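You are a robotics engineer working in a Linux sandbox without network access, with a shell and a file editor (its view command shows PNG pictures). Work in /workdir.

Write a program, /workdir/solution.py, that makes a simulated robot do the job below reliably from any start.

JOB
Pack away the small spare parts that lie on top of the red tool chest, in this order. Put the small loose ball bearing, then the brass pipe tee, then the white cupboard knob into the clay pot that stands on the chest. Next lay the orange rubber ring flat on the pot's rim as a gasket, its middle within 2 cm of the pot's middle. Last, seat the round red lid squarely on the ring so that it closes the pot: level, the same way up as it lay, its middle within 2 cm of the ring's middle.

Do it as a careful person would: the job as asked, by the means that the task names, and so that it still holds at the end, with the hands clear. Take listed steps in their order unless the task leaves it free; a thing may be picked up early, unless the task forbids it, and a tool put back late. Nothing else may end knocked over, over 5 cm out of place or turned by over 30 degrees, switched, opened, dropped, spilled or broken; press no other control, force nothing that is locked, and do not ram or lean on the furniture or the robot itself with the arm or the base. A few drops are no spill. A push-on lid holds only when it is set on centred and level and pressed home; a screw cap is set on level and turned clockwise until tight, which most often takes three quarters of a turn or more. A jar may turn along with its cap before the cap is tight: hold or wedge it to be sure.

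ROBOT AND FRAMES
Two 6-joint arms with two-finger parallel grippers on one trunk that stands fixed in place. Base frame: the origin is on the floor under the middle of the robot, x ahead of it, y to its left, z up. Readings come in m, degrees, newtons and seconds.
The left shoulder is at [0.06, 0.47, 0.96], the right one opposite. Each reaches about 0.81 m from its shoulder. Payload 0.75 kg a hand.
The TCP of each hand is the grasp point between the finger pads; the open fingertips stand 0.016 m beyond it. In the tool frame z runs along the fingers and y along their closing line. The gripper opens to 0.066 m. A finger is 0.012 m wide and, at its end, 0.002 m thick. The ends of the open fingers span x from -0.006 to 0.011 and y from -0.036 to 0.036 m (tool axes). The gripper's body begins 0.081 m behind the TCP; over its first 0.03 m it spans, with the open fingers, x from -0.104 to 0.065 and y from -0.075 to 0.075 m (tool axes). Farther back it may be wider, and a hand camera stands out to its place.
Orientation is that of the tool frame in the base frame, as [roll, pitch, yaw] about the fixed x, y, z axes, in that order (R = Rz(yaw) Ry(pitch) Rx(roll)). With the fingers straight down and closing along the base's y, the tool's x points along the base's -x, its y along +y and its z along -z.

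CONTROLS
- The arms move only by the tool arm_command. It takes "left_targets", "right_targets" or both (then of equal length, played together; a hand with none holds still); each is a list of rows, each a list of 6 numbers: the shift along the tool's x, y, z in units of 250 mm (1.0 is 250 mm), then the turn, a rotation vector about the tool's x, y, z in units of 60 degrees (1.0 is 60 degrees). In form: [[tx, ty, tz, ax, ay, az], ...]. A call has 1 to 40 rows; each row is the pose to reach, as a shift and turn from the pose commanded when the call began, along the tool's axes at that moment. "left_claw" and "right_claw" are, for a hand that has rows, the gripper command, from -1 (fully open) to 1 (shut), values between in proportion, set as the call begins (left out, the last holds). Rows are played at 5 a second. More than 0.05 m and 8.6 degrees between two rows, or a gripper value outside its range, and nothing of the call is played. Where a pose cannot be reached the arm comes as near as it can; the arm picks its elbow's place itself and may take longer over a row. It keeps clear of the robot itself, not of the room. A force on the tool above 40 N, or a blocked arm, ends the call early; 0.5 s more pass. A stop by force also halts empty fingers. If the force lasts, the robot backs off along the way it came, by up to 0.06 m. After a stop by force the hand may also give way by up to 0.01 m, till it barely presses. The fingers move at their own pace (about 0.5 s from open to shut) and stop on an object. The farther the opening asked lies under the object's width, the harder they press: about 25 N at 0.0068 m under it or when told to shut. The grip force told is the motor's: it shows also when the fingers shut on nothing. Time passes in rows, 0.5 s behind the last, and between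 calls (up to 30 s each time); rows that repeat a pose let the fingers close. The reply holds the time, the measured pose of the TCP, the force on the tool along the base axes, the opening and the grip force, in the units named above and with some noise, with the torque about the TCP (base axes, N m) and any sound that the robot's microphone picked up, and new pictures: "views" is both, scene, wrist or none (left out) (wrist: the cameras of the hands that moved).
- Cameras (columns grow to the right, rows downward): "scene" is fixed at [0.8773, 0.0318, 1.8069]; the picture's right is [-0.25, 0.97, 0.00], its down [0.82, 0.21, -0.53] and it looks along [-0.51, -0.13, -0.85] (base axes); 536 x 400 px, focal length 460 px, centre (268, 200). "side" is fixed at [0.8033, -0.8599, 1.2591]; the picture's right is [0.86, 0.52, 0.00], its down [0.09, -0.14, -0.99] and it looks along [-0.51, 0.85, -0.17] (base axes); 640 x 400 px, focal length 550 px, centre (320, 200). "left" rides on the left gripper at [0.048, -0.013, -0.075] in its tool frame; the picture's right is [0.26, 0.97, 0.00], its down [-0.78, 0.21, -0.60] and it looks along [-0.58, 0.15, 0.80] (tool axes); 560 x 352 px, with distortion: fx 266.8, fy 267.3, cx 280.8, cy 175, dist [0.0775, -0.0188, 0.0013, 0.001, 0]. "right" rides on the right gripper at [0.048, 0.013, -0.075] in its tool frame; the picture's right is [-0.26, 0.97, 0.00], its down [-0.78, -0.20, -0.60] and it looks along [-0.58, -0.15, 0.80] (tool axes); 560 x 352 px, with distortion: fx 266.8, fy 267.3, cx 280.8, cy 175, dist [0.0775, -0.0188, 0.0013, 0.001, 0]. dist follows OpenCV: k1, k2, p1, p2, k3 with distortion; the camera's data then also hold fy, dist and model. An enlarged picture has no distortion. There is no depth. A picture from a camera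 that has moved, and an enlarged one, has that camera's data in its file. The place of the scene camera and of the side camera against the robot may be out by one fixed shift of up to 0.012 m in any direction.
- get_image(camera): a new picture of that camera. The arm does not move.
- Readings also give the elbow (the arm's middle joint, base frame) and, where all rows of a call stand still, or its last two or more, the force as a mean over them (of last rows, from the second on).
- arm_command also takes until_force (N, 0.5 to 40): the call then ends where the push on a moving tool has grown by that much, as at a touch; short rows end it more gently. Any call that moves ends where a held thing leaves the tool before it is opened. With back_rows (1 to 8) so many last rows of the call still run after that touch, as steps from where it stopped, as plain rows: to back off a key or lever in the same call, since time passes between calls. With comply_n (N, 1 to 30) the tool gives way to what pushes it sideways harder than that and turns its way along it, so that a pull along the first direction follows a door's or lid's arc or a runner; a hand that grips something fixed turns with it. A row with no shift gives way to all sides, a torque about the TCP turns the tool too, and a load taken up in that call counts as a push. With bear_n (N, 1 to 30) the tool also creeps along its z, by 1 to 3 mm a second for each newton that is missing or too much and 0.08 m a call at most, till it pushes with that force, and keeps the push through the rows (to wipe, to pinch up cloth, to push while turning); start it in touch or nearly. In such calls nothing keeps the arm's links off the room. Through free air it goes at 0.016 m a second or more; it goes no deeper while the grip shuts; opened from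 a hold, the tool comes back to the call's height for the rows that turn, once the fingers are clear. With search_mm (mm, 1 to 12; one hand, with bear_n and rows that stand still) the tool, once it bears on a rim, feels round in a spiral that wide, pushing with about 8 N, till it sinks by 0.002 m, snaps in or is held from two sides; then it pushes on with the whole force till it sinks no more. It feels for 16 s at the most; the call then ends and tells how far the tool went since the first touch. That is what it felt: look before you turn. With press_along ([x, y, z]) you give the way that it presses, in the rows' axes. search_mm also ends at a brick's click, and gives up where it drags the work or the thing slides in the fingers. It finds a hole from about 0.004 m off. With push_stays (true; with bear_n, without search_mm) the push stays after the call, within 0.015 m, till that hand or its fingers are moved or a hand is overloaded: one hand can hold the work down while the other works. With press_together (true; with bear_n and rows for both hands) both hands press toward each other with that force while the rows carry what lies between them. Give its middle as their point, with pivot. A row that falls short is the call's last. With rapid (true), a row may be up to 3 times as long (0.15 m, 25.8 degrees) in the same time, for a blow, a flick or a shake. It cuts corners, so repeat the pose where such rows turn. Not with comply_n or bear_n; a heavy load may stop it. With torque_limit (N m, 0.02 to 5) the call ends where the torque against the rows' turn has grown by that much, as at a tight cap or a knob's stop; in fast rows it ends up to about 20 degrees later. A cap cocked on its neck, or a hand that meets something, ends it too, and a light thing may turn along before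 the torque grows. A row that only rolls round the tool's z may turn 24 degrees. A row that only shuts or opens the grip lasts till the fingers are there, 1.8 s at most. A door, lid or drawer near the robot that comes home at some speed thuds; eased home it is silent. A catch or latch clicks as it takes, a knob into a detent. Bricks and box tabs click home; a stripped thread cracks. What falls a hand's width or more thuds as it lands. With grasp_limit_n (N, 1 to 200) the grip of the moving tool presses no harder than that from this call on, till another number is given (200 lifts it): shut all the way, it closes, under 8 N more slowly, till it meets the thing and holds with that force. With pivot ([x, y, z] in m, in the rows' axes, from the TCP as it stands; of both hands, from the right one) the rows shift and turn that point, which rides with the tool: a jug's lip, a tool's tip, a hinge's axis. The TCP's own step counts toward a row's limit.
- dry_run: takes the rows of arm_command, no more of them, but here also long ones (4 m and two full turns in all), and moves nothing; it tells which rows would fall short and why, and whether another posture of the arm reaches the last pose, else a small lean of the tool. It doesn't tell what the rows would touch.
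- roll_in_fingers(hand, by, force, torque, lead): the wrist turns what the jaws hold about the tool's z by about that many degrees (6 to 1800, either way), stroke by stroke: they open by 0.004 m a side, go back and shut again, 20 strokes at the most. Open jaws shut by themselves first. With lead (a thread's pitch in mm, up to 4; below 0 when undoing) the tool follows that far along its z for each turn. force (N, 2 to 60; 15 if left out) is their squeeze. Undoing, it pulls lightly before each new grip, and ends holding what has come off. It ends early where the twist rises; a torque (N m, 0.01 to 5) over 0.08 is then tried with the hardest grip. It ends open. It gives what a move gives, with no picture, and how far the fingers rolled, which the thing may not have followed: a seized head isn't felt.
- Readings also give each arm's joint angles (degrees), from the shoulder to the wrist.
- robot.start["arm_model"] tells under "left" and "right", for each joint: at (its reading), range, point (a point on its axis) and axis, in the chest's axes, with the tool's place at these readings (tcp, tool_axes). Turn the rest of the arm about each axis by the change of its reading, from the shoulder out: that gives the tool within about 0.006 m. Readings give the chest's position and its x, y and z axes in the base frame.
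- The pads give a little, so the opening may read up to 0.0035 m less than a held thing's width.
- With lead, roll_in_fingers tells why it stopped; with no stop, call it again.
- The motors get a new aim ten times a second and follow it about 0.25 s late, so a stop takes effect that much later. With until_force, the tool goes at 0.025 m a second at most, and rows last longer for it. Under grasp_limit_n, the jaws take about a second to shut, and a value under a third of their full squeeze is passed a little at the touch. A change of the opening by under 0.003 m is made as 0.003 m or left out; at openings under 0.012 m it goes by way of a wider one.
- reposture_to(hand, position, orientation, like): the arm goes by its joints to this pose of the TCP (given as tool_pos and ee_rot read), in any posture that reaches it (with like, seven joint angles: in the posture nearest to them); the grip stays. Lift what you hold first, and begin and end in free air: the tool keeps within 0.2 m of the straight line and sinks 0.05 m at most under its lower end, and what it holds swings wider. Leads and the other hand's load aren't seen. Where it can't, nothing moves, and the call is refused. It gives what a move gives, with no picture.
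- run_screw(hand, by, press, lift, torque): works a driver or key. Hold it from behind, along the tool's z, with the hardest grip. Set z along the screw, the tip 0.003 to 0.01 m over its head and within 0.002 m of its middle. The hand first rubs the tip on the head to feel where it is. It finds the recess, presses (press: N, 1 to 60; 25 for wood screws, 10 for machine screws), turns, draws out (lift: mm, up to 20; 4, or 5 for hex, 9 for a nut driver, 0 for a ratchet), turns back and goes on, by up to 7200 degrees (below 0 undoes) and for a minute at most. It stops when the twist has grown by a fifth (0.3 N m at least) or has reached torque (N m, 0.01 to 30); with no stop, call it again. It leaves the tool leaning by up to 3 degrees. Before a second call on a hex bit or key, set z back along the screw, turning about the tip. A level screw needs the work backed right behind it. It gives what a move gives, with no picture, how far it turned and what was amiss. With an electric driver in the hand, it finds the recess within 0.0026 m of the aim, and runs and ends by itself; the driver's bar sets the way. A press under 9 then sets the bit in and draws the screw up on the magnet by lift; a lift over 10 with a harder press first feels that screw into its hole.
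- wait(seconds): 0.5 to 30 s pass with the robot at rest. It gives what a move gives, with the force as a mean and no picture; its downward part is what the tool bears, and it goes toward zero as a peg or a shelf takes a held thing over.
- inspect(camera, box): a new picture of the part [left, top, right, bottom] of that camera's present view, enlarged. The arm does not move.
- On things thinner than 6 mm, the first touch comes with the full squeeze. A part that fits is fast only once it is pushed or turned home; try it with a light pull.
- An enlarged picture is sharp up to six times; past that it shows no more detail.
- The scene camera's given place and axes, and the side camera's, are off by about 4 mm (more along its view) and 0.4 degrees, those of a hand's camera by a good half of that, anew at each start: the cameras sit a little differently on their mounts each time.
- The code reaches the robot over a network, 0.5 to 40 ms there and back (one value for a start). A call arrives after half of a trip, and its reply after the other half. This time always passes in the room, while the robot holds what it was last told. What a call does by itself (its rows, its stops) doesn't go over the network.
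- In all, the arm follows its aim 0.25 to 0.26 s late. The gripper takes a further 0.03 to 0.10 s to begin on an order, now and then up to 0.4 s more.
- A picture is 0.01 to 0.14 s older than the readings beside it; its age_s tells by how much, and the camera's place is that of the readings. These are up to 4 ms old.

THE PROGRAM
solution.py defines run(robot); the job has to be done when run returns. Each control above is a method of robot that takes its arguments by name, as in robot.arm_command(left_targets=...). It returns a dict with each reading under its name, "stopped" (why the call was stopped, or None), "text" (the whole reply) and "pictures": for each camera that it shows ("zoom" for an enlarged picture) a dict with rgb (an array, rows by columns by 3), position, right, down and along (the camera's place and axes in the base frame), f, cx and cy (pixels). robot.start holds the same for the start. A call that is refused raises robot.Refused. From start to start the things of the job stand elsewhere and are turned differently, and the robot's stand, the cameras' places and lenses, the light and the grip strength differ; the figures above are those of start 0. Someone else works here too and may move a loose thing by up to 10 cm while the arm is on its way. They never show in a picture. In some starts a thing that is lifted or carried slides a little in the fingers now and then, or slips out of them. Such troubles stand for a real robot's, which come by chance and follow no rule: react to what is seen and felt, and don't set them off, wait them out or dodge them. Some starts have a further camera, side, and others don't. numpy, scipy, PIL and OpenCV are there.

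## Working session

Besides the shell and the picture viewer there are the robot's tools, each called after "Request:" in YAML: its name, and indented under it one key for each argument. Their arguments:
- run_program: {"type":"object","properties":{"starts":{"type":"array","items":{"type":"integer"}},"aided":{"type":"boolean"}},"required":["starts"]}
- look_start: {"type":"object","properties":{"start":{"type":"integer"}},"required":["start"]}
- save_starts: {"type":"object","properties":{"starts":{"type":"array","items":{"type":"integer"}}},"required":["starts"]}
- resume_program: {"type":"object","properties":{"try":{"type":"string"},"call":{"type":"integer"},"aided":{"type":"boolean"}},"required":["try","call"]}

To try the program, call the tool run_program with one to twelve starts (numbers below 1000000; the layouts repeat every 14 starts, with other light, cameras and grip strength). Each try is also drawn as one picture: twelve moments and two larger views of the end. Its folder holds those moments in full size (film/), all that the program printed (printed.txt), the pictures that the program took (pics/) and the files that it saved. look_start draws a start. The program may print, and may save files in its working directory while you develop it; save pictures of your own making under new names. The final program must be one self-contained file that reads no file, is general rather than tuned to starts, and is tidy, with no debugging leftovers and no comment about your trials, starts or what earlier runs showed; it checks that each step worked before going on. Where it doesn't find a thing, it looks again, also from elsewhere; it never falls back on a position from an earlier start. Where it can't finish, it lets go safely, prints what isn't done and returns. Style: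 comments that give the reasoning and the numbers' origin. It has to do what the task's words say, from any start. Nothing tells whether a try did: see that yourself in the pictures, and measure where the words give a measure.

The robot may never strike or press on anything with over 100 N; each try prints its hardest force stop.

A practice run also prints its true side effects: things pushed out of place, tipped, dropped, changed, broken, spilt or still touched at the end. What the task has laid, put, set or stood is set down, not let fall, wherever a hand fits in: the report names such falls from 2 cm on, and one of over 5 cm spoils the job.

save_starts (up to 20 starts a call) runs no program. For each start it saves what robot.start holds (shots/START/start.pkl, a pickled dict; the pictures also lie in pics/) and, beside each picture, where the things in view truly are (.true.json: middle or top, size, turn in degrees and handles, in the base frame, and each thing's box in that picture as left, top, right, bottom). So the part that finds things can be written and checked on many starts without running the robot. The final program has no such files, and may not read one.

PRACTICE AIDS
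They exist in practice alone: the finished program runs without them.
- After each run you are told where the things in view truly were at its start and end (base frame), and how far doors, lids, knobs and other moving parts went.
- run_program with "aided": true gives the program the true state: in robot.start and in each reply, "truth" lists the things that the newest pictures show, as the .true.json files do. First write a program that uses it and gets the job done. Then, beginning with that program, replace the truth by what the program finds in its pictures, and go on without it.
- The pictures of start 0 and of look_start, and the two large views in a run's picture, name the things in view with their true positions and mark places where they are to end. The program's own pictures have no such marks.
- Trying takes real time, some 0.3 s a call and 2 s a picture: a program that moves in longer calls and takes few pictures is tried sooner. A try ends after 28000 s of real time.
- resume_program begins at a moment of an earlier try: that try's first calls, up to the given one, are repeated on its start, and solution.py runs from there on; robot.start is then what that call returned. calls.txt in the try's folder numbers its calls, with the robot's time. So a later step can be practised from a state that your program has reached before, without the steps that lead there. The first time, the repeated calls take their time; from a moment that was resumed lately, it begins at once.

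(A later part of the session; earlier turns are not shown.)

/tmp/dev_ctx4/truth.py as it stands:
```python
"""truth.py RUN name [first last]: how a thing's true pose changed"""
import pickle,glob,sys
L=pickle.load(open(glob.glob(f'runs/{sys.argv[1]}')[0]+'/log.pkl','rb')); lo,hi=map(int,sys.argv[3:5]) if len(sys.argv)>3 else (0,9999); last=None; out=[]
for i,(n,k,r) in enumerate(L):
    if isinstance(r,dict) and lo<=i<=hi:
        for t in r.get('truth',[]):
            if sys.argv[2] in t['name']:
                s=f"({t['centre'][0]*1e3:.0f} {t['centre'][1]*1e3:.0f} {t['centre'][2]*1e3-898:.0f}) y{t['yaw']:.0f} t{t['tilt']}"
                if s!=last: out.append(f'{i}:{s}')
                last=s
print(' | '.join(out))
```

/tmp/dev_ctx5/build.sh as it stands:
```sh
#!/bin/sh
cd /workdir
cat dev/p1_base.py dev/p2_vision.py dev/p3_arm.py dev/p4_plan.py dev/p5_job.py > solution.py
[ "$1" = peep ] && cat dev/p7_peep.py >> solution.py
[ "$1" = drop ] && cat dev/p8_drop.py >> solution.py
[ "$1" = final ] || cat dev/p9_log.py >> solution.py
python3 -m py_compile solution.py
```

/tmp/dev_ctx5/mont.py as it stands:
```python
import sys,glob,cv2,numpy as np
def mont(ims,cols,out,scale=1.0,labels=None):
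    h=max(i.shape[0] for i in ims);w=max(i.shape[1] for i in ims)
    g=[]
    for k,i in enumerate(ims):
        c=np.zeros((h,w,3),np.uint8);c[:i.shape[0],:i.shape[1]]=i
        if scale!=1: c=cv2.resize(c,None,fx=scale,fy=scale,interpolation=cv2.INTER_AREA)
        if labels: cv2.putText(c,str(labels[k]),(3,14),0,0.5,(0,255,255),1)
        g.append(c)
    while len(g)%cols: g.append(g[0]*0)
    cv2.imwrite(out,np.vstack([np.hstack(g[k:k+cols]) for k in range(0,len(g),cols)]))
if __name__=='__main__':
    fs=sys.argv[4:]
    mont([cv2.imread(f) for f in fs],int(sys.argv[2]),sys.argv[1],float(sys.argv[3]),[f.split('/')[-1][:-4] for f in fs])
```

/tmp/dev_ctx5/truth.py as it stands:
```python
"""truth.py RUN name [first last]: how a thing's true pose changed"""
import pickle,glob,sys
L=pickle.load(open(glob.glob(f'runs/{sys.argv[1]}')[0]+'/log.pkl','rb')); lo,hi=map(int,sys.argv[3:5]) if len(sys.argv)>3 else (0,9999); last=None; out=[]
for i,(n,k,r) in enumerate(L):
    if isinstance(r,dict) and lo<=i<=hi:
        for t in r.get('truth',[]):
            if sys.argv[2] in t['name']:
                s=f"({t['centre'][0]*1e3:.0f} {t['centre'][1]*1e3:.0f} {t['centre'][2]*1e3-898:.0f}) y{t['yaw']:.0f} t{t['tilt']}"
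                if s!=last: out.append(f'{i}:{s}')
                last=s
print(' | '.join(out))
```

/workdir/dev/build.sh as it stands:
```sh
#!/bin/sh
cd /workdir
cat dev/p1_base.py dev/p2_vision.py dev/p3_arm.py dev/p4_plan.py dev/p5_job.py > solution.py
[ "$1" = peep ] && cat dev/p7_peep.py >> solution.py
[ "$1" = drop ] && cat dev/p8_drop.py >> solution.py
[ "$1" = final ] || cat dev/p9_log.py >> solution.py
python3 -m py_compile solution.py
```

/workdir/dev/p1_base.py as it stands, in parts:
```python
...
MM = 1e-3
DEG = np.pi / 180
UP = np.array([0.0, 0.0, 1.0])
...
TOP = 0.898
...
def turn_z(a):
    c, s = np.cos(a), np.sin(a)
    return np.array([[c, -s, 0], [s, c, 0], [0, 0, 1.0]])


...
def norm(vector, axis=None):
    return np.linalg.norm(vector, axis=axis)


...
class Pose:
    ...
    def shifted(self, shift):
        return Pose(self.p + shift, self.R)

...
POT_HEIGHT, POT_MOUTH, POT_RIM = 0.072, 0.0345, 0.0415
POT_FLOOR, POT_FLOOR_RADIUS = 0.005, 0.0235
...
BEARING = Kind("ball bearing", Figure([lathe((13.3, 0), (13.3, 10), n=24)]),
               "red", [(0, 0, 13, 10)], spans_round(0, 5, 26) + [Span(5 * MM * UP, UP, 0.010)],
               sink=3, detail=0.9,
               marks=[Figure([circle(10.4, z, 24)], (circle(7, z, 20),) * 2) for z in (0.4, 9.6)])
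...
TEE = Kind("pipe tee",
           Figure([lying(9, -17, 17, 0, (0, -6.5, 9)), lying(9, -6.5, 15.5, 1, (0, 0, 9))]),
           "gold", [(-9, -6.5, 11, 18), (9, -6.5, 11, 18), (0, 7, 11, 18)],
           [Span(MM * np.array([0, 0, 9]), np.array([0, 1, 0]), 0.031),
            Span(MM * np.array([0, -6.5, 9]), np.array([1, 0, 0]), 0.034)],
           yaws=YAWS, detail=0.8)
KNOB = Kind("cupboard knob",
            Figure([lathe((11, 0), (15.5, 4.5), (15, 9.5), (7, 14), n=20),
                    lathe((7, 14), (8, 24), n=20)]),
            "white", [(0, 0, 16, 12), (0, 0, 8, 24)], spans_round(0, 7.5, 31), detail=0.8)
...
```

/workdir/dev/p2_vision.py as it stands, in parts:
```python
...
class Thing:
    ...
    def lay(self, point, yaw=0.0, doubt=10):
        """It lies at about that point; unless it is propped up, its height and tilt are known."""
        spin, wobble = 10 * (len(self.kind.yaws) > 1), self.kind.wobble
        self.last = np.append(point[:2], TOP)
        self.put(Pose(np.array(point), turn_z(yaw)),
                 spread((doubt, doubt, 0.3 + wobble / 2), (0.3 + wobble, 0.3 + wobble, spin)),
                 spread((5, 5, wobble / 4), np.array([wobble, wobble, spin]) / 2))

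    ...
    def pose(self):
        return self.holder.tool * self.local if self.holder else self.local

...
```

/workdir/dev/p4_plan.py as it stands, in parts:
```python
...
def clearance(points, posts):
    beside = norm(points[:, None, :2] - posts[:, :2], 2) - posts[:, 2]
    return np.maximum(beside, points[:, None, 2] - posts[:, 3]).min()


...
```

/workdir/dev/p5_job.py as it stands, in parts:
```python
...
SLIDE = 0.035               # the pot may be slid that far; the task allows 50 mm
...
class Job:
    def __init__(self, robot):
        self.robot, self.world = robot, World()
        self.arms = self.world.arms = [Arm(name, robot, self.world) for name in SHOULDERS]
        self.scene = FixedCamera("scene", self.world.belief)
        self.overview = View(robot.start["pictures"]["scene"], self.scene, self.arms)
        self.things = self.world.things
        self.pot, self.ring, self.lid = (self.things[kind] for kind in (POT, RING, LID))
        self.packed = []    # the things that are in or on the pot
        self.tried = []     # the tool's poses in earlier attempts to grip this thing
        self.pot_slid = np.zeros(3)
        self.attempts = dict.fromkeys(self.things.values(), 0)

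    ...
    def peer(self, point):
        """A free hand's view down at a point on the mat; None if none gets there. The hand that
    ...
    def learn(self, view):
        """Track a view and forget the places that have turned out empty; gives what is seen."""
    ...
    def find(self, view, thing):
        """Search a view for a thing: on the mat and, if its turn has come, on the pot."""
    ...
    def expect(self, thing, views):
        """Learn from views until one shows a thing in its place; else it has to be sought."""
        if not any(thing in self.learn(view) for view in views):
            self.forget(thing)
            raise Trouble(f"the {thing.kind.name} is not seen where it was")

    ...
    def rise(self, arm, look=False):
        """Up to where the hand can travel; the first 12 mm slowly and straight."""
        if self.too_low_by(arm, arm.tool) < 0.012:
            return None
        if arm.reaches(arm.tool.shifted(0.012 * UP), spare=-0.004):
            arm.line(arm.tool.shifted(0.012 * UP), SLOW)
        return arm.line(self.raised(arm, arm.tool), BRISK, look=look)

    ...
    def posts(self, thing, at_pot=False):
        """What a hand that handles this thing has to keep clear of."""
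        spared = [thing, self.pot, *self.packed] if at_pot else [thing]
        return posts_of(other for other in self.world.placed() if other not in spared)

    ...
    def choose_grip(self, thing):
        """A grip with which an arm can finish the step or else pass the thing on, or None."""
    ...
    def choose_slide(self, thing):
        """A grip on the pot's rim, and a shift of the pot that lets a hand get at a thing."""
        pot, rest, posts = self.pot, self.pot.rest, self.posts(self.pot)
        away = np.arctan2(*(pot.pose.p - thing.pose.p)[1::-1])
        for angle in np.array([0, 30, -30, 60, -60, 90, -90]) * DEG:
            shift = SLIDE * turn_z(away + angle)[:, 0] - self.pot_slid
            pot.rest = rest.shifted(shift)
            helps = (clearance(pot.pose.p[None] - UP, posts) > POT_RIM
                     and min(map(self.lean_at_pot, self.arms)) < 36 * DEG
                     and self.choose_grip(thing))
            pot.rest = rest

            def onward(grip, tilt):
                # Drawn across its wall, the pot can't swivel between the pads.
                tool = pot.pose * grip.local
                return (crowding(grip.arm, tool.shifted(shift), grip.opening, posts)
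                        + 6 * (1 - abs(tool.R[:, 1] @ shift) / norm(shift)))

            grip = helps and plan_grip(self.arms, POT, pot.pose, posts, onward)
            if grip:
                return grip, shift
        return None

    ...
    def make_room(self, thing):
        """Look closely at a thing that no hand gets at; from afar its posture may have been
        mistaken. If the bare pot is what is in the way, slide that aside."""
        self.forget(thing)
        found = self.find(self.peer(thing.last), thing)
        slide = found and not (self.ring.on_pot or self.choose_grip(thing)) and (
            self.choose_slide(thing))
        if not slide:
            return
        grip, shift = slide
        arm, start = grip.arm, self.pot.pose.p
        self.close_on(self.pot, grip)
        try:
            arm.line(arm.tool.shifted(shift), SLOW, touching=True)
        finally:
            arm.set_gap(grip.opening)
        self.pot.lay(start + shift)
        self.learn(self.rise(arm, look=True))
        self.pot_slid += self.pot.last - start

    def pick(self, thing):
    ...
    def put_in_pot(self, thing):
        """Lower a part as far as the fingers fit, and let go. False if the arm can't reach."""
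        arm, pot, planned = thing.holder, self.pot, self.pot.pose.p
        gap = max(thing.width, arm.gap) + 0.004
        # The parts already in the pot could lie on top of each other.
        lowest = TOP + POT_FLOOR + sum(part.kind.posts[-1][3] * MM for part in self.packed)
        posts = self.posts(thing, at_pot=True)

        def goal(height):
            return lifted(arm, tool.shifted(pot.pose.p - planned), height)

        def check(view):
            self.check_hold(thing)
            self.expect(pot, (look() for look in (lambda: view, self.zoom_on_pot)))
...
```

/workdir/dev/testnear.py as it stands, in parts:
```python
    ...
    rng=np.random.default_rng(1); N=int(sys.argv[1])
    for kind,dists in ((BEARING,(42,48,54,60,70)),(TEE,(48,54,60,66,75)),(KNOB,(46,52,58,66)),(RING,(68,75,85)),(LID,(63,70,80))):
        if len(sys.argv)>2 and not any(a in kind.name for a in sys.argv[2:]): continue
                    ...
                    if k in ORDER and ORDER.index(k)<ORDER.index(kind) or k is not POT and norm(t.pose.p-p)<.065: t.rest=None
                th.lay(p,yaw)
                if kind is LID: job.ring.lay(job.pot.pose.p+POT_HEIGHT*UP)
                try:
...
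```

```bash
cd /workdir; python3 - <<'E'
import sys; sys.path.insert(0,'dev'); from sub import sub
sub('p5_job.py',
'''        self.pot_slid = np.zeros(3)
''','''        self.pot_home = None    # where the pot stood before it was first slid aside
''',
'''        away = np.arctan2(*(pot.pose.p - thing.pose.p)[1::-1])
        for angle in np.array([0, 30, -30, 60, -60, 90, -90]) * DEG:
            shift = SLIDE * turn_z(away + angle)[:, 0] - self.pot_slid
            pot.rest = rest.shifted(shift)
            helps = (clearance(pot.pose.p[None] - UP, posts) > POT_RIM
''','''        start, away = pot.pose.p, pot.pose.p - thing.pose.p
        self.pot_home = start if self.pot_home is None else self.pot_home
        for angle in np.array([0, 30, -30, 60, -60, 90, -90]) * DEG:
            shift = self.pot_home + SLIDE * turn_z(angle) @ away / norm(away) - start
            pot.rest = rest.shifted(shift)
            helps = (0.01 < norm(shift) < 0.08 and clearance(pot.pose.p[None] - UP, posts) > POT_RIM
''',
'''        found = self.find(self.peer(thing.last), thing)
        slide = found and not (self.ring.on_pot or self.choose_grip(thing)) and (
            self.choose_slide(thing))
        if not slide:
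            return
        grip, shift = slide
        arm, start = grip.arm, self.pot.pose.p
''','''        if not self.find(self.peer(thing.last), thing) or self.choose_grip(thing):
            return
        slide = None if self.ring.on_pot else self.choose_slide(thing)
        if slide is None:
            return
        grip, shift = slide
        arm = grip.arm
''',
'''        self.pot.lay(start + shift)
        self.learn(self.rise(arm, look=True))
        self.pot_slid += self.pot.last - start
''','''        self.pot.lay(self.pot.pose.p + shift)
        self.expect(self.pot, [self.rise(arm, look=True)])
''',
'''        lowest = TOP + POT_FLOOR + sum(part.kind.posts[-1][3] * MM for part in self.packed)''',
'''        lowest = TOP + POT_FLOOR + MM * sum(part.postures[0].posts[-1][3] for part in self.packed)''')
sub('testnear.py',"                th.lay(p,yaw)\n","                th.kind=th.postures[rng.integers(len(th.postures))] if os.environ.get('T') else kind; job.pot_home=None\n                th.lay(p,yaw)\n",
"(BEARING,(42,48,54,60,70)),(TEE,(48,54,60,66,75)),(KNOB,(46,52,58,66))","(BEARING,(42,54,70,100,130)),(TEE,(48,60,75,100,130)),(KNOB,(46,58,75,100,130))")
E
dev/build.sh peep; T=1 V=1 python3 dev/testnear.py 24 tee knob > /tmp/o1 & T=1 V=1 python3 dev/testnear.py 24 bear > /tmp/o2; wait; cat /tmp/o1; cat /tmp/o2
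```

```text
  60 6 pot [ 0.49 -0.03] rel -36 yaw -126 lean [39, 24] blk 236
  60 1 pot [0.5  0.05] rel 46 yaw 92 lean [24, 42] blk 280
pipe tee 48:24.15/24 60:22.02/24 75:24.02/24 100:24.00/24 130:24.02/24 0.3s
  58 4 pot [ 0.49 -0.06] rel -63 yaw 5 lean [36, 21] blk 289
  130 2 pot [0.5  0.08] rel 125 yaw 177 lean [33, 18] blk 80
  130 5 pot [ 0.52 -0.05] rel -73 yaw -102 lean [45, 516] blk 299
cupboard knob 46:24.05/24 58:23.05/24 75:24.02/24 100:24.01/24 130:22.02/24 0.8s
ball bearing 42:24.24/24 54:24.04/24 70:24.01/24 100:24.00/24 130:24.01/24 1.2s
```

Request:
run_program:
  starts: [72,73,75,77,78,79]
  aided: true

```text
start 72: the program ran to its end; ended at 1338 s after 424 calls; force stops 0; side effects: none; picture: runs/017_start72/film.png
truly, at the start (base frame, m): ball bearing middle [0.441, -0.097, 0.903], turned -115.0 degrees; clay pot middle [0.499, 0.043, 0.934], turned -176.0 degrees; pipe tee middle [0.491, -0.124, 0.907], turned -87.0 degrees; cupboard knob middle [0.459, -0.04, 0.91], turned 139.0 degrees; rubber jar ring middle [0.414, 0.162, 0.899], turned -1.0 degrees; spare jar lid middle [0.468, 0.271, 0.903], turned 7.0 degrees; bearing block middle [0.45, -0.22, 0.935], turned -98.0 degrees; tool chest spanners drawer middle [0.453, 0.02, 0.817], slid to 0.0 (shut 0.0, open 0.304)
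truly, at the end (base frame, m): ball bearing middle [0.534, 0.082, 0.911], turned -99.0 degrees; clay pot middle [0.499, 0.043, 0.934], turned -176.0 degrees; pipe tee middle [0.491, -0.124, 0.907], turned -87.0 degrees; cupboard knob middle [0.459, -0.04, 0.91], turned 139.0 degrees; rubber jar ring middle [0.414, 0.162, 0.899], turned -1.0 degrees; spare jar lid middle [0.468, 0.271, 0.903], turned 7.0 degrees
truly, parts that move: tool chest spanners drawer slides from 0 (shut) to 304 (open) mm: 0 at the start, 0 to 0 on the way, 0 at the end; tool chest sockets drawer slides from 0 (shut) to 304 (open) mm: 0 at the start, 0 to 0 on the way, 0 at the end; tool chest drivers drawer slides from 0 (shut) to 304 (open) mm: 0 at the start, 0 to 0 on the way, 0 at the end
ball bearing: test drop at 61 52
ball bearing: it is not seen where it was
ball bearing: it is not seen where it was
ball bearing: it is not seen where it was
ball bearing: it is not seen where it was
ball bearing: it is not seen where it was
ball bearing: it is not seen where it was
ball bearing: it is not seen where it was
ball bearing: it is not seen where it was
ball bearing: it is not seen where it was
ball bearing: it is not seen where it was
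ball bearing: it is not seen where it was
Stopping: the ball bearing could not be put in its place.
Not in place: ball bearing, pipe tee, cupboard knob
calls 425 real 2312 cpu 450

start 73: the program ran to its end; ended at 194 s after 78 calls; force stops 0; side effects: none; picture: runs/017_start73/film.png
truly, at the start (base frame, m): ball bearing middle [0.358, -0.133, 0.903], turned 122.0 degrees; clay pot middle [0.495, 0.047, 0.934], turned 49.0 degrees; pipe tee middle [0.475, -0.044, 0.907], turned 140.0 degrees; cupboard knob middle [0.374, 0.018, 0.91], turned -157.0 degrees; rubber jar ring middle [0.534, 0.238, 0.899], turned 6.0 degrees; spare jar lid middle [0.328, 0.256, 0.903], turned 172.0 degrees; bearing block middle [0.463, -0.22, 0.935], turned -98.0 degrees; tool chest spanners drawer middle [0.453, 0.02, 0.817], slid to 0.0 (shut 0.0, open 0.304)
truly, at the end (base frame, m): ball bearing middle [0.532, -0.007, 0.911], turned -135.0 degrees; clay pot middle [0.495, 0.047, 0.934], turned 49.0 degrees; pipe tee middle [0.475, -0.044, 0.907], turned 140.0 degrees; cupboard knob middle [0.374, 0.018, 0.91], turned -157.0 degrees; rubber jar ring middle [0.534, 0.238, 0.899], turned 6.0 degrees; spare jar lid middle [0.328, 0.256, 0.903], turned 172.0 degrees
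truly, parts that move: tool chest spanners drawer slides from 0 (shut) to 304 (open) mm: 0 at the start, 0 to 0 on the way, 0 at the end; tool chest sockets drawer slides from 0 (shut) to 304 (open) mm: 0 at the start, 0 to 0 on the way, 0 at the end; tool chest drivers drawer slides from 0 (shut) to 304 (open) mm: 0 at the start, 0 to 0 on the way, 0 at the end; tool chest pliers drawer slides from 0 (shut) to 304 (open) mm: 0 at the start, 0 to 0 on the way, 0 at the end
ball bearing: test drop at 64 -66
ball bearing: the fingers missed it
ball bearing: it lies otherwise than the grip was planned for
ball bearing: it lies otherwise than the grip was planned for
ball bearing: it lies otherwise than the grip was planned for
ball bearing: it lies otherwise than the grip was planned for
ball bearing: it lies otherwise than the grip was planned for
ball bearing: it lies otherwise than the grip was planned for
ball bearing: it lies otherwise than the grip was planned for
ball bearing: it lies otherwise than the grip was planned for
ball bearing: it lies otherwise than the grip was planned for
Stopping: the ball bearing could not be put in its place.
Not in place: ball bearing, pipe tee, cupboard knob
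calls 79 real 398 cpu 44

start 75: the program ran to its end; ended at 454 s after 189 calls; force stops 0; side effects: none; picture: runs/017_start75/film.png
truly, at the start (base frame, m): ball bearing middle [0.334, -0.124, 0.903], turned 2.0 degrees; clay pot middle [0.483, 0.048, 0.934], turned 61.0 degrees; pipe tee middle [0.446, -0.069, 0.907], turned -36.0 degrees; cupboard knob middle [0.384, 0.046, 0.91], turned -116.0 degrees; rubber jar ring middle [0.502, 0.192, 0.899], turned -123.0 degrees; spare jar lid middle [0.383, 0.193, 0.903], turned 50.0 degrees; bearing block middle [0.355, -0.22, 0.935], turned -98.0 degrees; tool chest spanners drawer middle [0.453, 0.02, 0.817], slid to 0.0 (shut 0.0, open 0.304)
truly, at the end (base frame, m): ball bearing middle [0.448, 0.068, 0.909], turned 45.0 degrees; clay pot middle [0.448, 0.069, 0.934], turned 61.0 degrees; pipe tee middle [0.447, 0.071, 0.923], turned 136.0 degrees; cupboard knob middle [0.456, 0.062, 0.945], turned -113.0 degrees; rubber jar ring middle [0.502, 0.192, 0.899], turned -123.0 degrees; spare jar lid middle [0.383, 0.193, 0.903], turned 50.0 degrees
truly, parts that move: tool chest spanners drawer slides from 0 (shut) to 304 (open) mm: 0 at the start, 0 to 0 on the way, 0 at the end; tool chest sockets drawer slides from 0 (shut) to 304 (open) mm: 0 at the start, 0 to 0 on the way, 0 at the end; tool chest drivers drawer slides from 0 (shut) to 304 (open) mm: 0 at the start, 0 to 0 on the way, 0 at the end; tool chest pliers drawer slides from 0 (shut) to 304 (open) mm: 0 at the start, 0 to 0 on the way, 0 at the end; tool chest clamps drawer slides from 0 (shut) to 304 (open) mm: 0 at the start, 0 to 0 on the way, 0 at the end
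ball bearing: test drop at 62 -39
ball bearing: no arm could get at it
pipe tee: test drop at 58 -68
cupboard knob: test drop at 62 -65
The three parts are in the pot, and ring and lid close it.
calls 190 real 749 cpu 38

start 77: the program ran to its end; ended at 504 s after 197 calls; force stops 3, the hardest at 40 N; side effects: none; picture: runs/017_start77/film.png
truly, at the start (base frame, m): ball bearing middle [0.474, -0.167, 0.903], turned -81.0 degrees; clay pot middle [0.521, -0.052, 0.934], turned -122.0 degrees; pipe tee middle [0.551, -0.169, 0.907], turned 6.0 degrees; cupboard knob middle [0.436, -0.07, 0.91], turned -106.0 degrees; rubber jar ring middle [0.664, 0.21, 0.899], turned -131.0 degrees; spare jar lid middle [0.415, 0.169, 0.903], turned 97.0 degrees; bearing block middle [0.54, -0.27, 0.935], turned -98.0 degrees; tool chest spanners drawer middle [0.503, -0.03, 0.817], slid to 0.0 (shut 0.0, open 0.304)
truly, at the end (base frame, m): ball bearing middle [0.504, -0.078, 0.909], turned -56.0 degrees; clay pot middle [0.499, -0.082, 0.934], turned -122.0 degrees; pipe tee middle [0.497, -0.09, 0.923], turned -37.0 degrees; cupboard knob middle [0.511, -0.07, 0.941], turned -146.0 degrees; rubber jar ring middle [0.664, 0.21, 0.899], turned -131.0 degrees; spare jar lid middle [0.415, 0.169, 0.903], turned 97.0 degrees
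truly, parts that move: tool chest spanners drawer slides from 0 (shut) to 304 (open) mm: 0 at the start, 0 to 0 on the way, 0 at the end; tool chest sockets drawer slides from 0 (shut) to 304 (open) mm: 0 at the start, 0 to 0 on the way, 0 at the end
ball bearing: test drop at 61 17
ball bearing: no arm could get at it
ball bearing: no arm could get at it
ball bearing: no arm could get at it
pipe tee: test drop at 57 -45
cupboard knob: test drop at 55 41
The three parts are in the pot, and ring and lid close it.
calls 198 real 826 cpu 45

start 78: the program ran to its end; ended at 322 s after 134 calls; force stops 3, the hardest at 40 N; side effects: none; picture: runs/017_start78/film.png
truly, at the start (base frame, m): ball bearing middle [0.313, -0.078, 0.903], turned -159.0 degrees; clay pot middle [0.494, -0.033, 0.934], turned 2.0 degrees; pipe tee middle [0.368, -0.026, 0.907], turned -160.0 degrees; cupboard knob middle [0.331, 0.074, 0.91], turned -94.0 degrees; rubber jar ring middle [0.511, 0.176, 0.899], turned 64.0 degrees; spare jar lid middle [0.393, 0.219, 0.903], turned 140.0 degrees; bearing block middle [0.39, -0.212, 0.935], turned -98.0 degrees; tool chest spanners drawer middle [0.453, 0.07, 0.817], slid to 0.0 (shut 0.0, open 0.304)
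truly, at the end (base frame, m): ball bearing middle [0.442, -0.036, 0.909], turned 81.0 degrees; clay pot middle [0.448, -0.034, 0.934], turned -10.0 degrees; pipe tee middle [0.45, -0.036, 0.923], turned -30.0 degrees; cupboard knob middle [0.457, -0.047, 0.945], turned 126.0 degrees; rubber jar ring middle [0.511, 0.176, 0.899], turned 64.0 degrees; spare jar lid middle [0.393, 0.219, 0.903], turned 140.0 degrees
truly, parts that move: tool chest spanners drawer slides from 0 (shut) to 304 (open) mm: 0 at the start, 0 to 0 on the way, 0 at the end; tool chest sockets drawer slides from 0 (shut) to 304 (open) mm: 0 at the start, 0 to 0 on the way, 0 at the end; tool chest drivers drawer slides from 0 (shut) to 304 (open) mm: 0 at the start, 0 to 0 on the way, 0 at the end; tool chest pliers drawer slides from 0 (shut) to 304 (open) mm: 0 at the start, 0 to 0 on the way, 0 at the end; tool chest clamps drawer slides from 0 (shut) to 304 (open) mm: 0 at the start, 0 to 0 on the way, 0 at the end
ball bearing: test drop at 59 -31
ball bearing: no arm could get at it
pipe tee: test drop at 54 -59
cupboard knob: test drop at 55 74
The three parts are in the pot, and ring and lid close it.
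calls 135 real 568 cpu 29

start 79: the program ran to its end; ended at 506 s after 148 calls; force stops 1, the hardest at 40 N; side effects: none; picture: runs/017_start79/film.png
truly, at the start (base frame, m): ball bearing middle [0.332, -0.051, 0.903], turned 111.0 degrees; clay pot middle [0.462, 0.027, 0.934], turned 163.0 degrees; pipe tee middle [0.498, -0.098, 0.907], turned 153.0 degrees; cupboard knob middle [0.317, 0.012, 0.91], turned 158.0 degrees; rubber jar ring middle [0.48, 0.244, 0.899], turned 158.0 degrees; spare jar lid middle [0.316, 0.197, 0.903], turned -83.0 degrees; bearing block middle [0.39, -0.166, 0.935], turned -98.0 degrees; tool chest spanners drawer middle [0.453, 0.02, 0.817], slid to 0.0 (shut 0.0, open 0.304)
truly, at the end (base frame, m): ball bearing middle [0.423, 0.048, 0.909], turned 101.0 degrees; clay pot middle [0.419, 0.042, 0.934], turned 170.0 degrees; pipe tee middle [0.448, 0.096, 0.914], turned -19.0 degrees; cupboard knob middle [0.317, 0.012, 0.91], turned 158.0 degrees; rubber jar ring middle [0.48, 0.244, 0.899], turned 158.0 degrees; spare jar lid middle [0.316, 0.197, 0.903], turned -83.0 degrees
truly, parts that move: tool chest spanners drawer slides from 0 (shut) to 304 (open) mm: 0 at the start, 0 to 0 on the way, 0 at the end; tool chest sockets drawer slides from 0 (shut) to 304 (open) mm: 0 at the start, 0 to 0 on the way, 0 at the end; tool chest drivers drawer slides from 0 (shut) to 304 (open) mm: 0 at the start, 0 to 0 on the way, 0 at the end
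ball bearing: test drop at 57 -13
ball bearing: no arm could get at it
pipe tee: it lies otherwise than the grip was planned for
pipe tee: test drop at 60 17
pipe tee: it lies otherwise than the grip was planned for
pipe tee: it lies otherwise than the grip was planned for
pipe tee: it lies otherwise than the grip was planned for
pipe tee: it lies otherwise than the grip was planned for
pipe tee: it lies otherwise than the grip was planned for
pipe tee: it lies otherwise than the grip was planned for
pipe tee: it lies otherwise than the grip was planned for
pipe tee: it is not seen where it was
pipe tee: it is not seen where it was
pipe tee: it lies otherwise than the grip was planned for
Stopping: the pipe tee could not be put in its place.
Not in place: pipe tee, cupboard knob
calls 149 real 923 cpu 204
```

```bash
cd /workdir; for s in 78 79 75 77; do python3 dev/truth.py 017_start$s "clay pot"; done; python3 dev/truth.py 017_start73 "ball bearing"; python3 dev/truth.py 017_start72 "ball bearing";  python3 dev/truth.py 017_start79 "tee"; python3 dev/replay.py 017_start73 18 50 2>&1 | cut -c1-170 | grep -v miss\ \( | head -70
```

```text
0:(494 -33 36) y2 t0 | 50:(448 -34 36) y-10 t0
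0:(462 27 36) y163 t0 | 31:(460 32 36) y171 t0 | 32:(424 42 39) y170 t7 | 33:(420 42 36) y170 t0 | 50:(419 42 36) y170 t0
0:(483 48 36) y61 t0 | 33:(481 48 37) y61 t3 | 34:(452 69 38) y61 t6 | 35:(448 69 36) y61 t0
0:(521 -52 36) y-122 t0 | 58:(500 -82 36) y-120 t0 | 87:(498 -82 36) y-121 t0 | 129:(499 -82 36) y-122 t0
0:(358 -133 5) y122 t0 | 16:(358 -134 17) y122 t0 | 17:(357 -135 37) y122 t0 | 18:(340 -90 33) y122 t1 | 19:(346 -94 18) y122 t0 | 20:(343 -94 12) y122 t1 | 21:(344 -93 5) y122 t0 | 33:(343 -95 5) y120 t1 | 34:(342 -93 14) y120 t1 | 35:(342 -94 36) y119 t1 | 36:(515 -16 97) y134 t17 | 37:(531 -13 13) y-161 t90 | 50:(532 -6 14) y-135 t93 | 51:(532 -7 13) y-135 t90
0:(441 -97 5) y-115 t0 | 14:(440 -97 5) y-115 t0 | 15:(439 -96 11) y-115 t0 | 16:(433 -84 51) y-114 t1 | 17:(538 90 101) y-74 t10 | 18:(534 82 13) y-99 t90
0:(498 -98 9) y153 t0 | 57:(583 -147 9) y153 t0 | 66:(584 -147 9) y153 t0 | 67:(585 -146 23) y153 t0 | 68:(584 -147 43) y153 t0 | 69:(474 54 97) y142 t15 | 70:(448 96 16) y-19 t90
18 right 5 rows tip (345.7 -98.3 31.9) tilt 27 gap 26.9 F [-8.5, -13.3, -2.5] knob(-30.9 -106.4) 
  18 view right brg+1.00 blk?1.00 pot+0.81 ring+0.92 brg@(-151.6 -136.4 27.7)t0 true(-155.0 -137.0 33.0)t1
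19 right 5 rows tip (350.3 -99.7 17.7) tilt 28 gap 26.9 F [1.0, 2.3, 7.0] knob(-26.1 -108.8) 
  19 view right brg+1.00 blk?0.67 tee+0.62 pot+0.97 ring+0.79 brg@(-145.1 -139.6 13.1)t1 true(-149.0 -141.0 18.0)t0
20 right 4 rows tip (347.9 -99.5 10.8) tilt 27 gap 26.9 F [2.0, 0.8, 6.7] knob(-28.6 -108.6) 
21 right 4 rows tip (348.6 -98.7 4.1) tilt 27 gap 26.9 F [2.3, 2.9, 11.6] knob(-27.9 -107.7) 
  21 view right brg+1.00 blk?0.62 tee+0.62 pot+0.77 ring+0.52 brg@(-147.2 -138.3 -0.2)t0 true(-151.0 -140.0 5.0)t0
22 right 4 rows tip (346.5 -97.1 3.9) tilt 27 gap 35.0 F [-0.4, -0.2, 11.5] knob(-30.0 -106.2) 
23 right 4 rows tip (344.6 -97.0 15.5) tilt 27 gap 35.0 F [3.1, 4.3, -8.0] brg(-4.0 1.6) 
24 right 8 rows tip (344.3 -97.1 118.5) tilt 27 gap 35.0 F [0.6, 2.2, -9.6] brg(-4.2 1.5) 
25 right 4 rows tip (344.3 -97.9 121.1) tilt 27 gap 66.0 F [-0.4, 0.0, -8.8] brg(-4.3 0.7) 
  25 view right knob+0.96 blk+0.83 tee+1.00 pot+0.87 ring+1.00 
  26 view scene blk+0.98 pot+0.88 ring+1.00 lid+0.84 
27 right 28 rows tip (242.3 -618.0 184.0) tilt 16 gap 66.0 F [8.8, -4.9, 2.2] blk(-224.0 -391.3) 
28 left 39 rows tip (323.3 -59.6 116.8) tilt 20 gap 66.0 F [-9.0, 19.4, -7.4] brg(-25.3 39.0) 
  28 view left knob?0.11 brg+1.00 tee+0.89 pot+0.58 blk+0.82 
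29 left 6 rows tip (338.7 -81.5 51.0) tilt 20 gap 66.0 F [-7.1, 11.0, 0.5] brg(-8.8 14.8) 
  29 view left brg+1.00 knob?0.00 tee+0.69 blk+0.64 
30 left 6 rows tip (343.1 -85.0 26.1) tilt 20 gap 42.0 F [-3.4, 4.0, 3.3] brg(-3.5 10.1) 
  30 view left brg+0.96 tee+0.73 blk+0.72 
31 left 5 rows tip (343.9 -91.0 16.3) tilt 20 gap 42.0 F [-10.8, 22.6, -2.7] brg(-2.4 3.7) 
32 left 5 rows tip (345.3 -94.7 3.2) tilt 20 gap 42.0 F [-10.9, 24.2, -2.6] brg(-1.0 -0.1) 
33 left 4 rows tip (346.5 -96.6 2.9) tilt 20 gap 25.2 F [-8.5, 15.5, -0.7] brg(0.3 -1.9) 
34 left 4 rows tip (346.0 -95.0 11.5) tilt 20 gap 25.2 F [-6.6, 13.1, -6.2] knob(-29.1 -107.2) 
35 left 4 rows tip (345.8 -95.2 33.6) tilt 20 gap 25.2 F [-11.6, 24.5, -5.1] knob(-29.3 -107.4) 
  35 view left brg+1.00 tee+0.67 blk+0.80 brg@(-148.1 -139.1 29.6)t2 true(-153.0 -141.0 36.0)t1
36 left 13 rows tip (519.9 -16.7 95.4) tilt 36 gap 25.2 F [24.4, -25.8, 6.9] tee(44.9 28.1) 
37 left 4 rows tip (520.3 -15.4 98.1) tilt 36 gap 38.2 F [1.4, -3.0, -4.8] tee(45.4 29.5) 
ball bearing: test drop at 64 -66
38 left 4 rows tip (519.5 -13.1 114.5) tilt 36 gap 38.2 F [-21.6, 22.8, -8.6] tee(44.6 31.8) 
39 left 3 rows tip (519.9 -13.1 121.2) tilt 36 gap 38.2 F [-21.5, 22.7, -10.2] tee(45.0 31.8) 
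40 left 36 rows tip (488.7 70.2 120.9) tilt 24 gap 66.0 F [6.1, -5.7, -2.4] pot(-4.7 26.2) 
  40 view left pot+0.95 tee+1.00 knob+1.00 blk+0.73 
  41 view scene blk+0.96 pot+0.88 ring+1.00 lid?0.38 
  42 view scene blk?0.38 tee+0.98 pot+0.96 knob+1.00 ring?0.85 
  42 view scene blk?0.38 brg?0.38 tee+1.00 pot+0.96 knob+1.00 ring?0.85 
  42 view scene blk?0.38 tee+0.98 pot+0.96 knob+1.00 brg?0.22 ring?0.85 
  42 view scene blk?0.25 ?+1.00 tee+0.96 pot+0.96 knob+0.97 ring?0.80 
  42 view scene blk?0.38 tee+1.00 pot+0.96 knob+1.00 ring?0.85 
  42 view scene blk?0.38 ?-0.10 tee+1.00 pot+0.94 knob+1.00 ring?0.85 
  42 view scene blk?0.38 ??0.21 tee+1.00 pot+0.95 knob+1.00 ring?0.90 
43 left 40 rows tip (249.4 615.6 185.6) tilt 13 gap 66.0 F [9.9, 8.1, 4.4] lid(-77.2 369.5) 
44 left 4 rows tip (242.1 616.8 186.3) tilt 14 gap 66.0 F [10.9, 7.7, 5.0] lid(-84.5 370.7) 
45 right 36 rows tip (519.0 -82.5 122.4) tilt 32 gap 66.0 F [-23.3, -15.8, -7.6] tee(43.4 -34.2) 
  45 view right tee+1.00 ?+1.00 pot+0.86 knob+1.00 ring+0.96 
46 right 7 rows tip (527.4 -44.4 51.4) tilt 32 gap 66.0 F [-23.6, -17.3, -3.2] None(-6.0 -29.6) 
  46 view right tee+1.00 ?+1.00 pot+0.85 knob?0.00 ring?0.62 
47 right 6 rows tip (530.4 -31.6 34.3) tilt 32 gap 42.0 F [-23.6, -18.0, -2.3] None(-4.7 -18.1) 
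  47 view right tee+0.96 ?+0.98 pot+0.86 ring+0.78 
48 right 5 rows tip (531.9 -23.6 21.0) tilt 32 gap 42.0 F [-23.6, -18.6, -1.9] None(-3.3 -10.5) 
49 right 5 rows tip (530.6 -15.8 11.9) tilt 32 gap 42.0 F [-26.7, -20.6, -3.4] None(-4.6 -2.7) 
50 right 4 rows tip (530.8 -15.6 10.9) tilt 32 gap 11.3 F [3.6, 1.9, 4.3] None(-4.5 -2.5) 
```

```bash
cd /workdir; python3 dev/replay.py 017_start73 47 66 2>&1 | cut -c1-170 | grep -v miss\ \( | awk '!s[$0]++' | sed -n '7,60p'; cp /tmp/a.png /tmp/a73.png; python3 dev/replay.py 017_start72 20 62 2>&1 | cut -c1-150 | grep -v miss\ \( | awk '{k=$1} !(k in s) || /\?\+|brg\+/ {print} {s[k]=1}' | head -70
```

```text
51 right 4 rows tip (530.8 -15.4 10.7) tilt 32 gap 42.3 F [-9.6, -7.8, 0.1] None(-4.5 -2.3) 
ball bearing: the fingers missed it
52 right 4 rows tip (528.3 -15.2 16.2) tilt 32 gap 42.3 F [-20.9, -15.1, -5.5] tee(49.0 29.5) 
53 right 8 rows tip (504.5 -41.0 120.8) tilt 31 gap 42.3 F [-0.2, 0.4, -8.4] tee(25.2 3.6) 
54 right 26 rows tip (485.8 -11.0 123.2) tilt 29 gap 66.0 F [22.0, 24.3, 8.7] tee(6.5 33.6) 
  54 view right tee+0.95 pot+1.00 knob+1.00 ring+0.77 
  55 view scene blk+1.00 pot+0.87 ring+1.00 lid+0.84 
  56 view scene tee+1.00 pot+0.95 knob+1.00 ring+0.96 
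  56 view scene brg+0.96 tee+0.98 pot+0.96 knob+1.00 ring+0.96 
57 right 26 rows tip (523.3 -94.3 121.3) tilt 36 gap 66.0 F [22.8, 14.5, 4.8] tee(45.4 -48.1) 
  57 view right brg?0.13 pot+0.78 lid+0.90 
  57 view right pot+0.79 brg?0.17 lid+0.90 
  57 view right ?+0.97 pot+0.82 ring?0.62 lid+0.90 
  57 view right pot+0.81 lid+0.90 
  57 view right pot+0.81 ??0.06 lid+0.90 
  57 view right ?+0.75 pot+0.82 ring?0.62 lid+0.90 
ball bearing: it lies otherwise than the grip was planned for
  58 view scene blk+0.93 pot+0.86 ring+1.00 lid+0.74 
59 right 9 rows tip (482.6 -115.7 125.7) tilt 49 gap 66.0 F [18.4, 9.4, 0.7] tee(4.5 -69.6) 
  59 view right ??0.31 pot+0.88 lid+1.00 
  59 view right pot+0.87 brg?0.22 lid+1.00 
  59 view right ??0.11 pot+0.87 lid+1.00 
  59 view right ??0.19 pot+0.87 lid+1.00 
  59 view right pot+0.87 ?-0.03 lid+1.00 
  60 view scene brg+0.98 tee+0.98 pot+0.95 knob+0.97 ring+0.96 
  61 view scene blk+0.98 pot+0.85 ring+1.00 lid+0.74 
62 right 9 rows tip (520.2 -91.4 120.2) tilt 36 gap 66.0 F [-22.7, -12.3, -8.4] tee(42.2 -45.4) 
  62 view right tee?0.50 brg?0.11 pot+0.79 ring?0.50 lid+1.00 
  62 view right tee?0.50 pot+0.79 brg?0.15 lid+1.00 
  62 view right tee?0.50 pot+0.79 lid?0.50 
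  62 view right tee?0.50 ?+1.00 pot+0.82 ring?0.50 lid+1.00 
  62 view right tee?0.50 pot+0.81 ??0.06 lid+1.00 
  62 view right tee?0.50 pot+0.79 ring?0.38 lid?0.88 
  62 view right tee?0.50 pot+0.81 ??0.06 ring?0.50 lid+1.00 
  63 view scene blk+0.98 pot+0.88 ring+1.00 lid+0.84 
64 right 8 rows tip (491.5 -104.1 119.3) tilt 45 gap 66.0 F [19.1, 10.3, 2.7] tee(13.2 -58.2) 
  64 view right ??0.36 pot+0.79 lid+1.00 
  64 view right pot+0.80 brg?0.12 lid+1.00 
  64 view right pot+0.79 brg?0.19 lid+1.00 
  64 view right ??0.06 pot+0.80 lid+1.00 
  64 view right pot+0.80 ??0.08 lid+1.00 
  64 view right ??0.00 pot+0.80 lid+1.00 
  65 view scene brg+1.00 tee+1.00 pot+0.94 knob+1.00 ring+0.96 
  66 view scene blk+0.98 pot+0.87 ring+1.00 lid+0.79 
ball bearing: test drop at 61 52
20 left 3 rows tip (535.7 92.7 120.0) tilt 22 gap 37.7 F [-18.5, 14.5, -9.5] pot(36.9 49.0) 
21 left 34 rows tip (466.4 43.6 124.3) tilt 20 gap 65.8 F [21.0, -21.6, 8.5] pot(-32.4 -0.1) 
  22 view scene lid+1.00 ring+1.00 pot+0.98 blk+0.74 
  23 view scene lid+1.00 ring+1.00 pot+1.00 
  24 view scene lid+1.00 ring+1.00 pot+0.99 
  25 view scene pot+1.00 
  26 view scene pot+0.94 knob+1.00 tee+0.94 blk+1.00 
27 left 34 rows tip (241.1 613.9 186.6) tilt 15 gap 65.8 F [10.1, 6.8, 5.6] lid(-229.5 344.1) 
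  28 view scene lid+1.00 ring+1.00 pot+0.96 blk+0.77 
  29 view scene lid+1.00 ring+1.00 pot+1.00 
  30 view scene lid+1.00 ring+1.00 pot+0.99 
  31 view scene pot+1.00 
  32 view scene pot+0.98 knob+1.00 tee+1.00 blk+1.00 
  33 view scene pot+1.00 tee+0.92 
  34 view scene ring+0.99 pot+0.98 knob?0.62 
  35 view scene lid+1.00 ring+1.00 
  36 view scene lid+1.00 
  37 view scene pot+1.00 knob+1.00 tee+1.00 blk+0.69 
  38 view scene lid+0.97 ring+1.00 
  39 view scene pot?1.00 knob+1.00 tee+0.98 blk+0.68 
  40 view scene blk?0.88 
  41 view scene tee+1.00 blk+0.65 
42 left 32 rows tip (505.4 77.9 126.9) tilt 20 gap 65.8 F [-14.4, 14.4, -5.2] pot(4.2 34.8) 
43 left 5 rows tip (477.0 95.2 122.9) tilt 16 gap 65.8 F [18.6, -17.9, 5.5] pot(-25.4 53.9) 
44 left 8 rows tip (590.6 114.0 117.3) tilt 32 gap 65.8 F [-9.0, 5.2, -0.6] pot(88.5 72.5) 
45 left 40 rows tip (531.5 44.6 119.7) tilt 32 gap 65.8 F [11.2, -9.3, 4.3] pot(28.8 3.3) 
46 left 30 rows tip (491.0 -4.2 119.4) tilt 32 gap 65.8 F [11.9, -11.9, 2.2] knob(28.5 35.0) 
47 left 36 rows tip (358.8 114.0 131.5) tilt 11 gap 65.8 F [7.4, -7.3, -1.2] ring(-59.4 -47.0) 
  47 view left ring+0.97 pot+0.99 lid+0.98 brg+0.94 knob+1.00 tee+1.00 blk+0.86 
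48 left 24 rows tip (534.8 207.2 116.2) tilt 45 gap 65.8 F [-12.9, 3.7, -0.1] lid(62.9 -62.9) 
50 left 40 rows tip (478.2 71.6 120.2) tilt 17 gap 65.8 F [24.1, -19.9, 8.1] pot(-24.8 29.1) 
51 left 13 rows tip (465.4 45.0 123.8) tilt 20 gap 65.8 F [8.9, -9.1, -1.1] pot(-37.5 2.5) 
  52 view scene lid+1.00 ring+1.00 pot+0.98 blk+0.71 
  53 view scene lid?0.82 ring+1.00 pot+0.98 
  54 view scene lid+1.00 ring+1.00 pot+0.98 
  55 view scene pot+1.00 
  56 view scene pot+0.96 knob+1.00 tee+1.00 blk+1.00 
57 left 33 rows tip (242.6 614.7 186.5) tilt 15 gap 65.8 F [10.3, 6.8, 4.7] lid(-229.7 345.1) 
  58 view scene lid+1.00 ring+1.00 pot+0.98 blk+0.77 
  59 view scene lid?0.88 ring+1.00 pot+0.98 
  60 view scene lid+1.00 ring+1.00 pot+0.99 
  61 view scene pot+1.00 
  62 view scene pot+0.98 knob+1.00 tee+0.98 blk+1.00 
```

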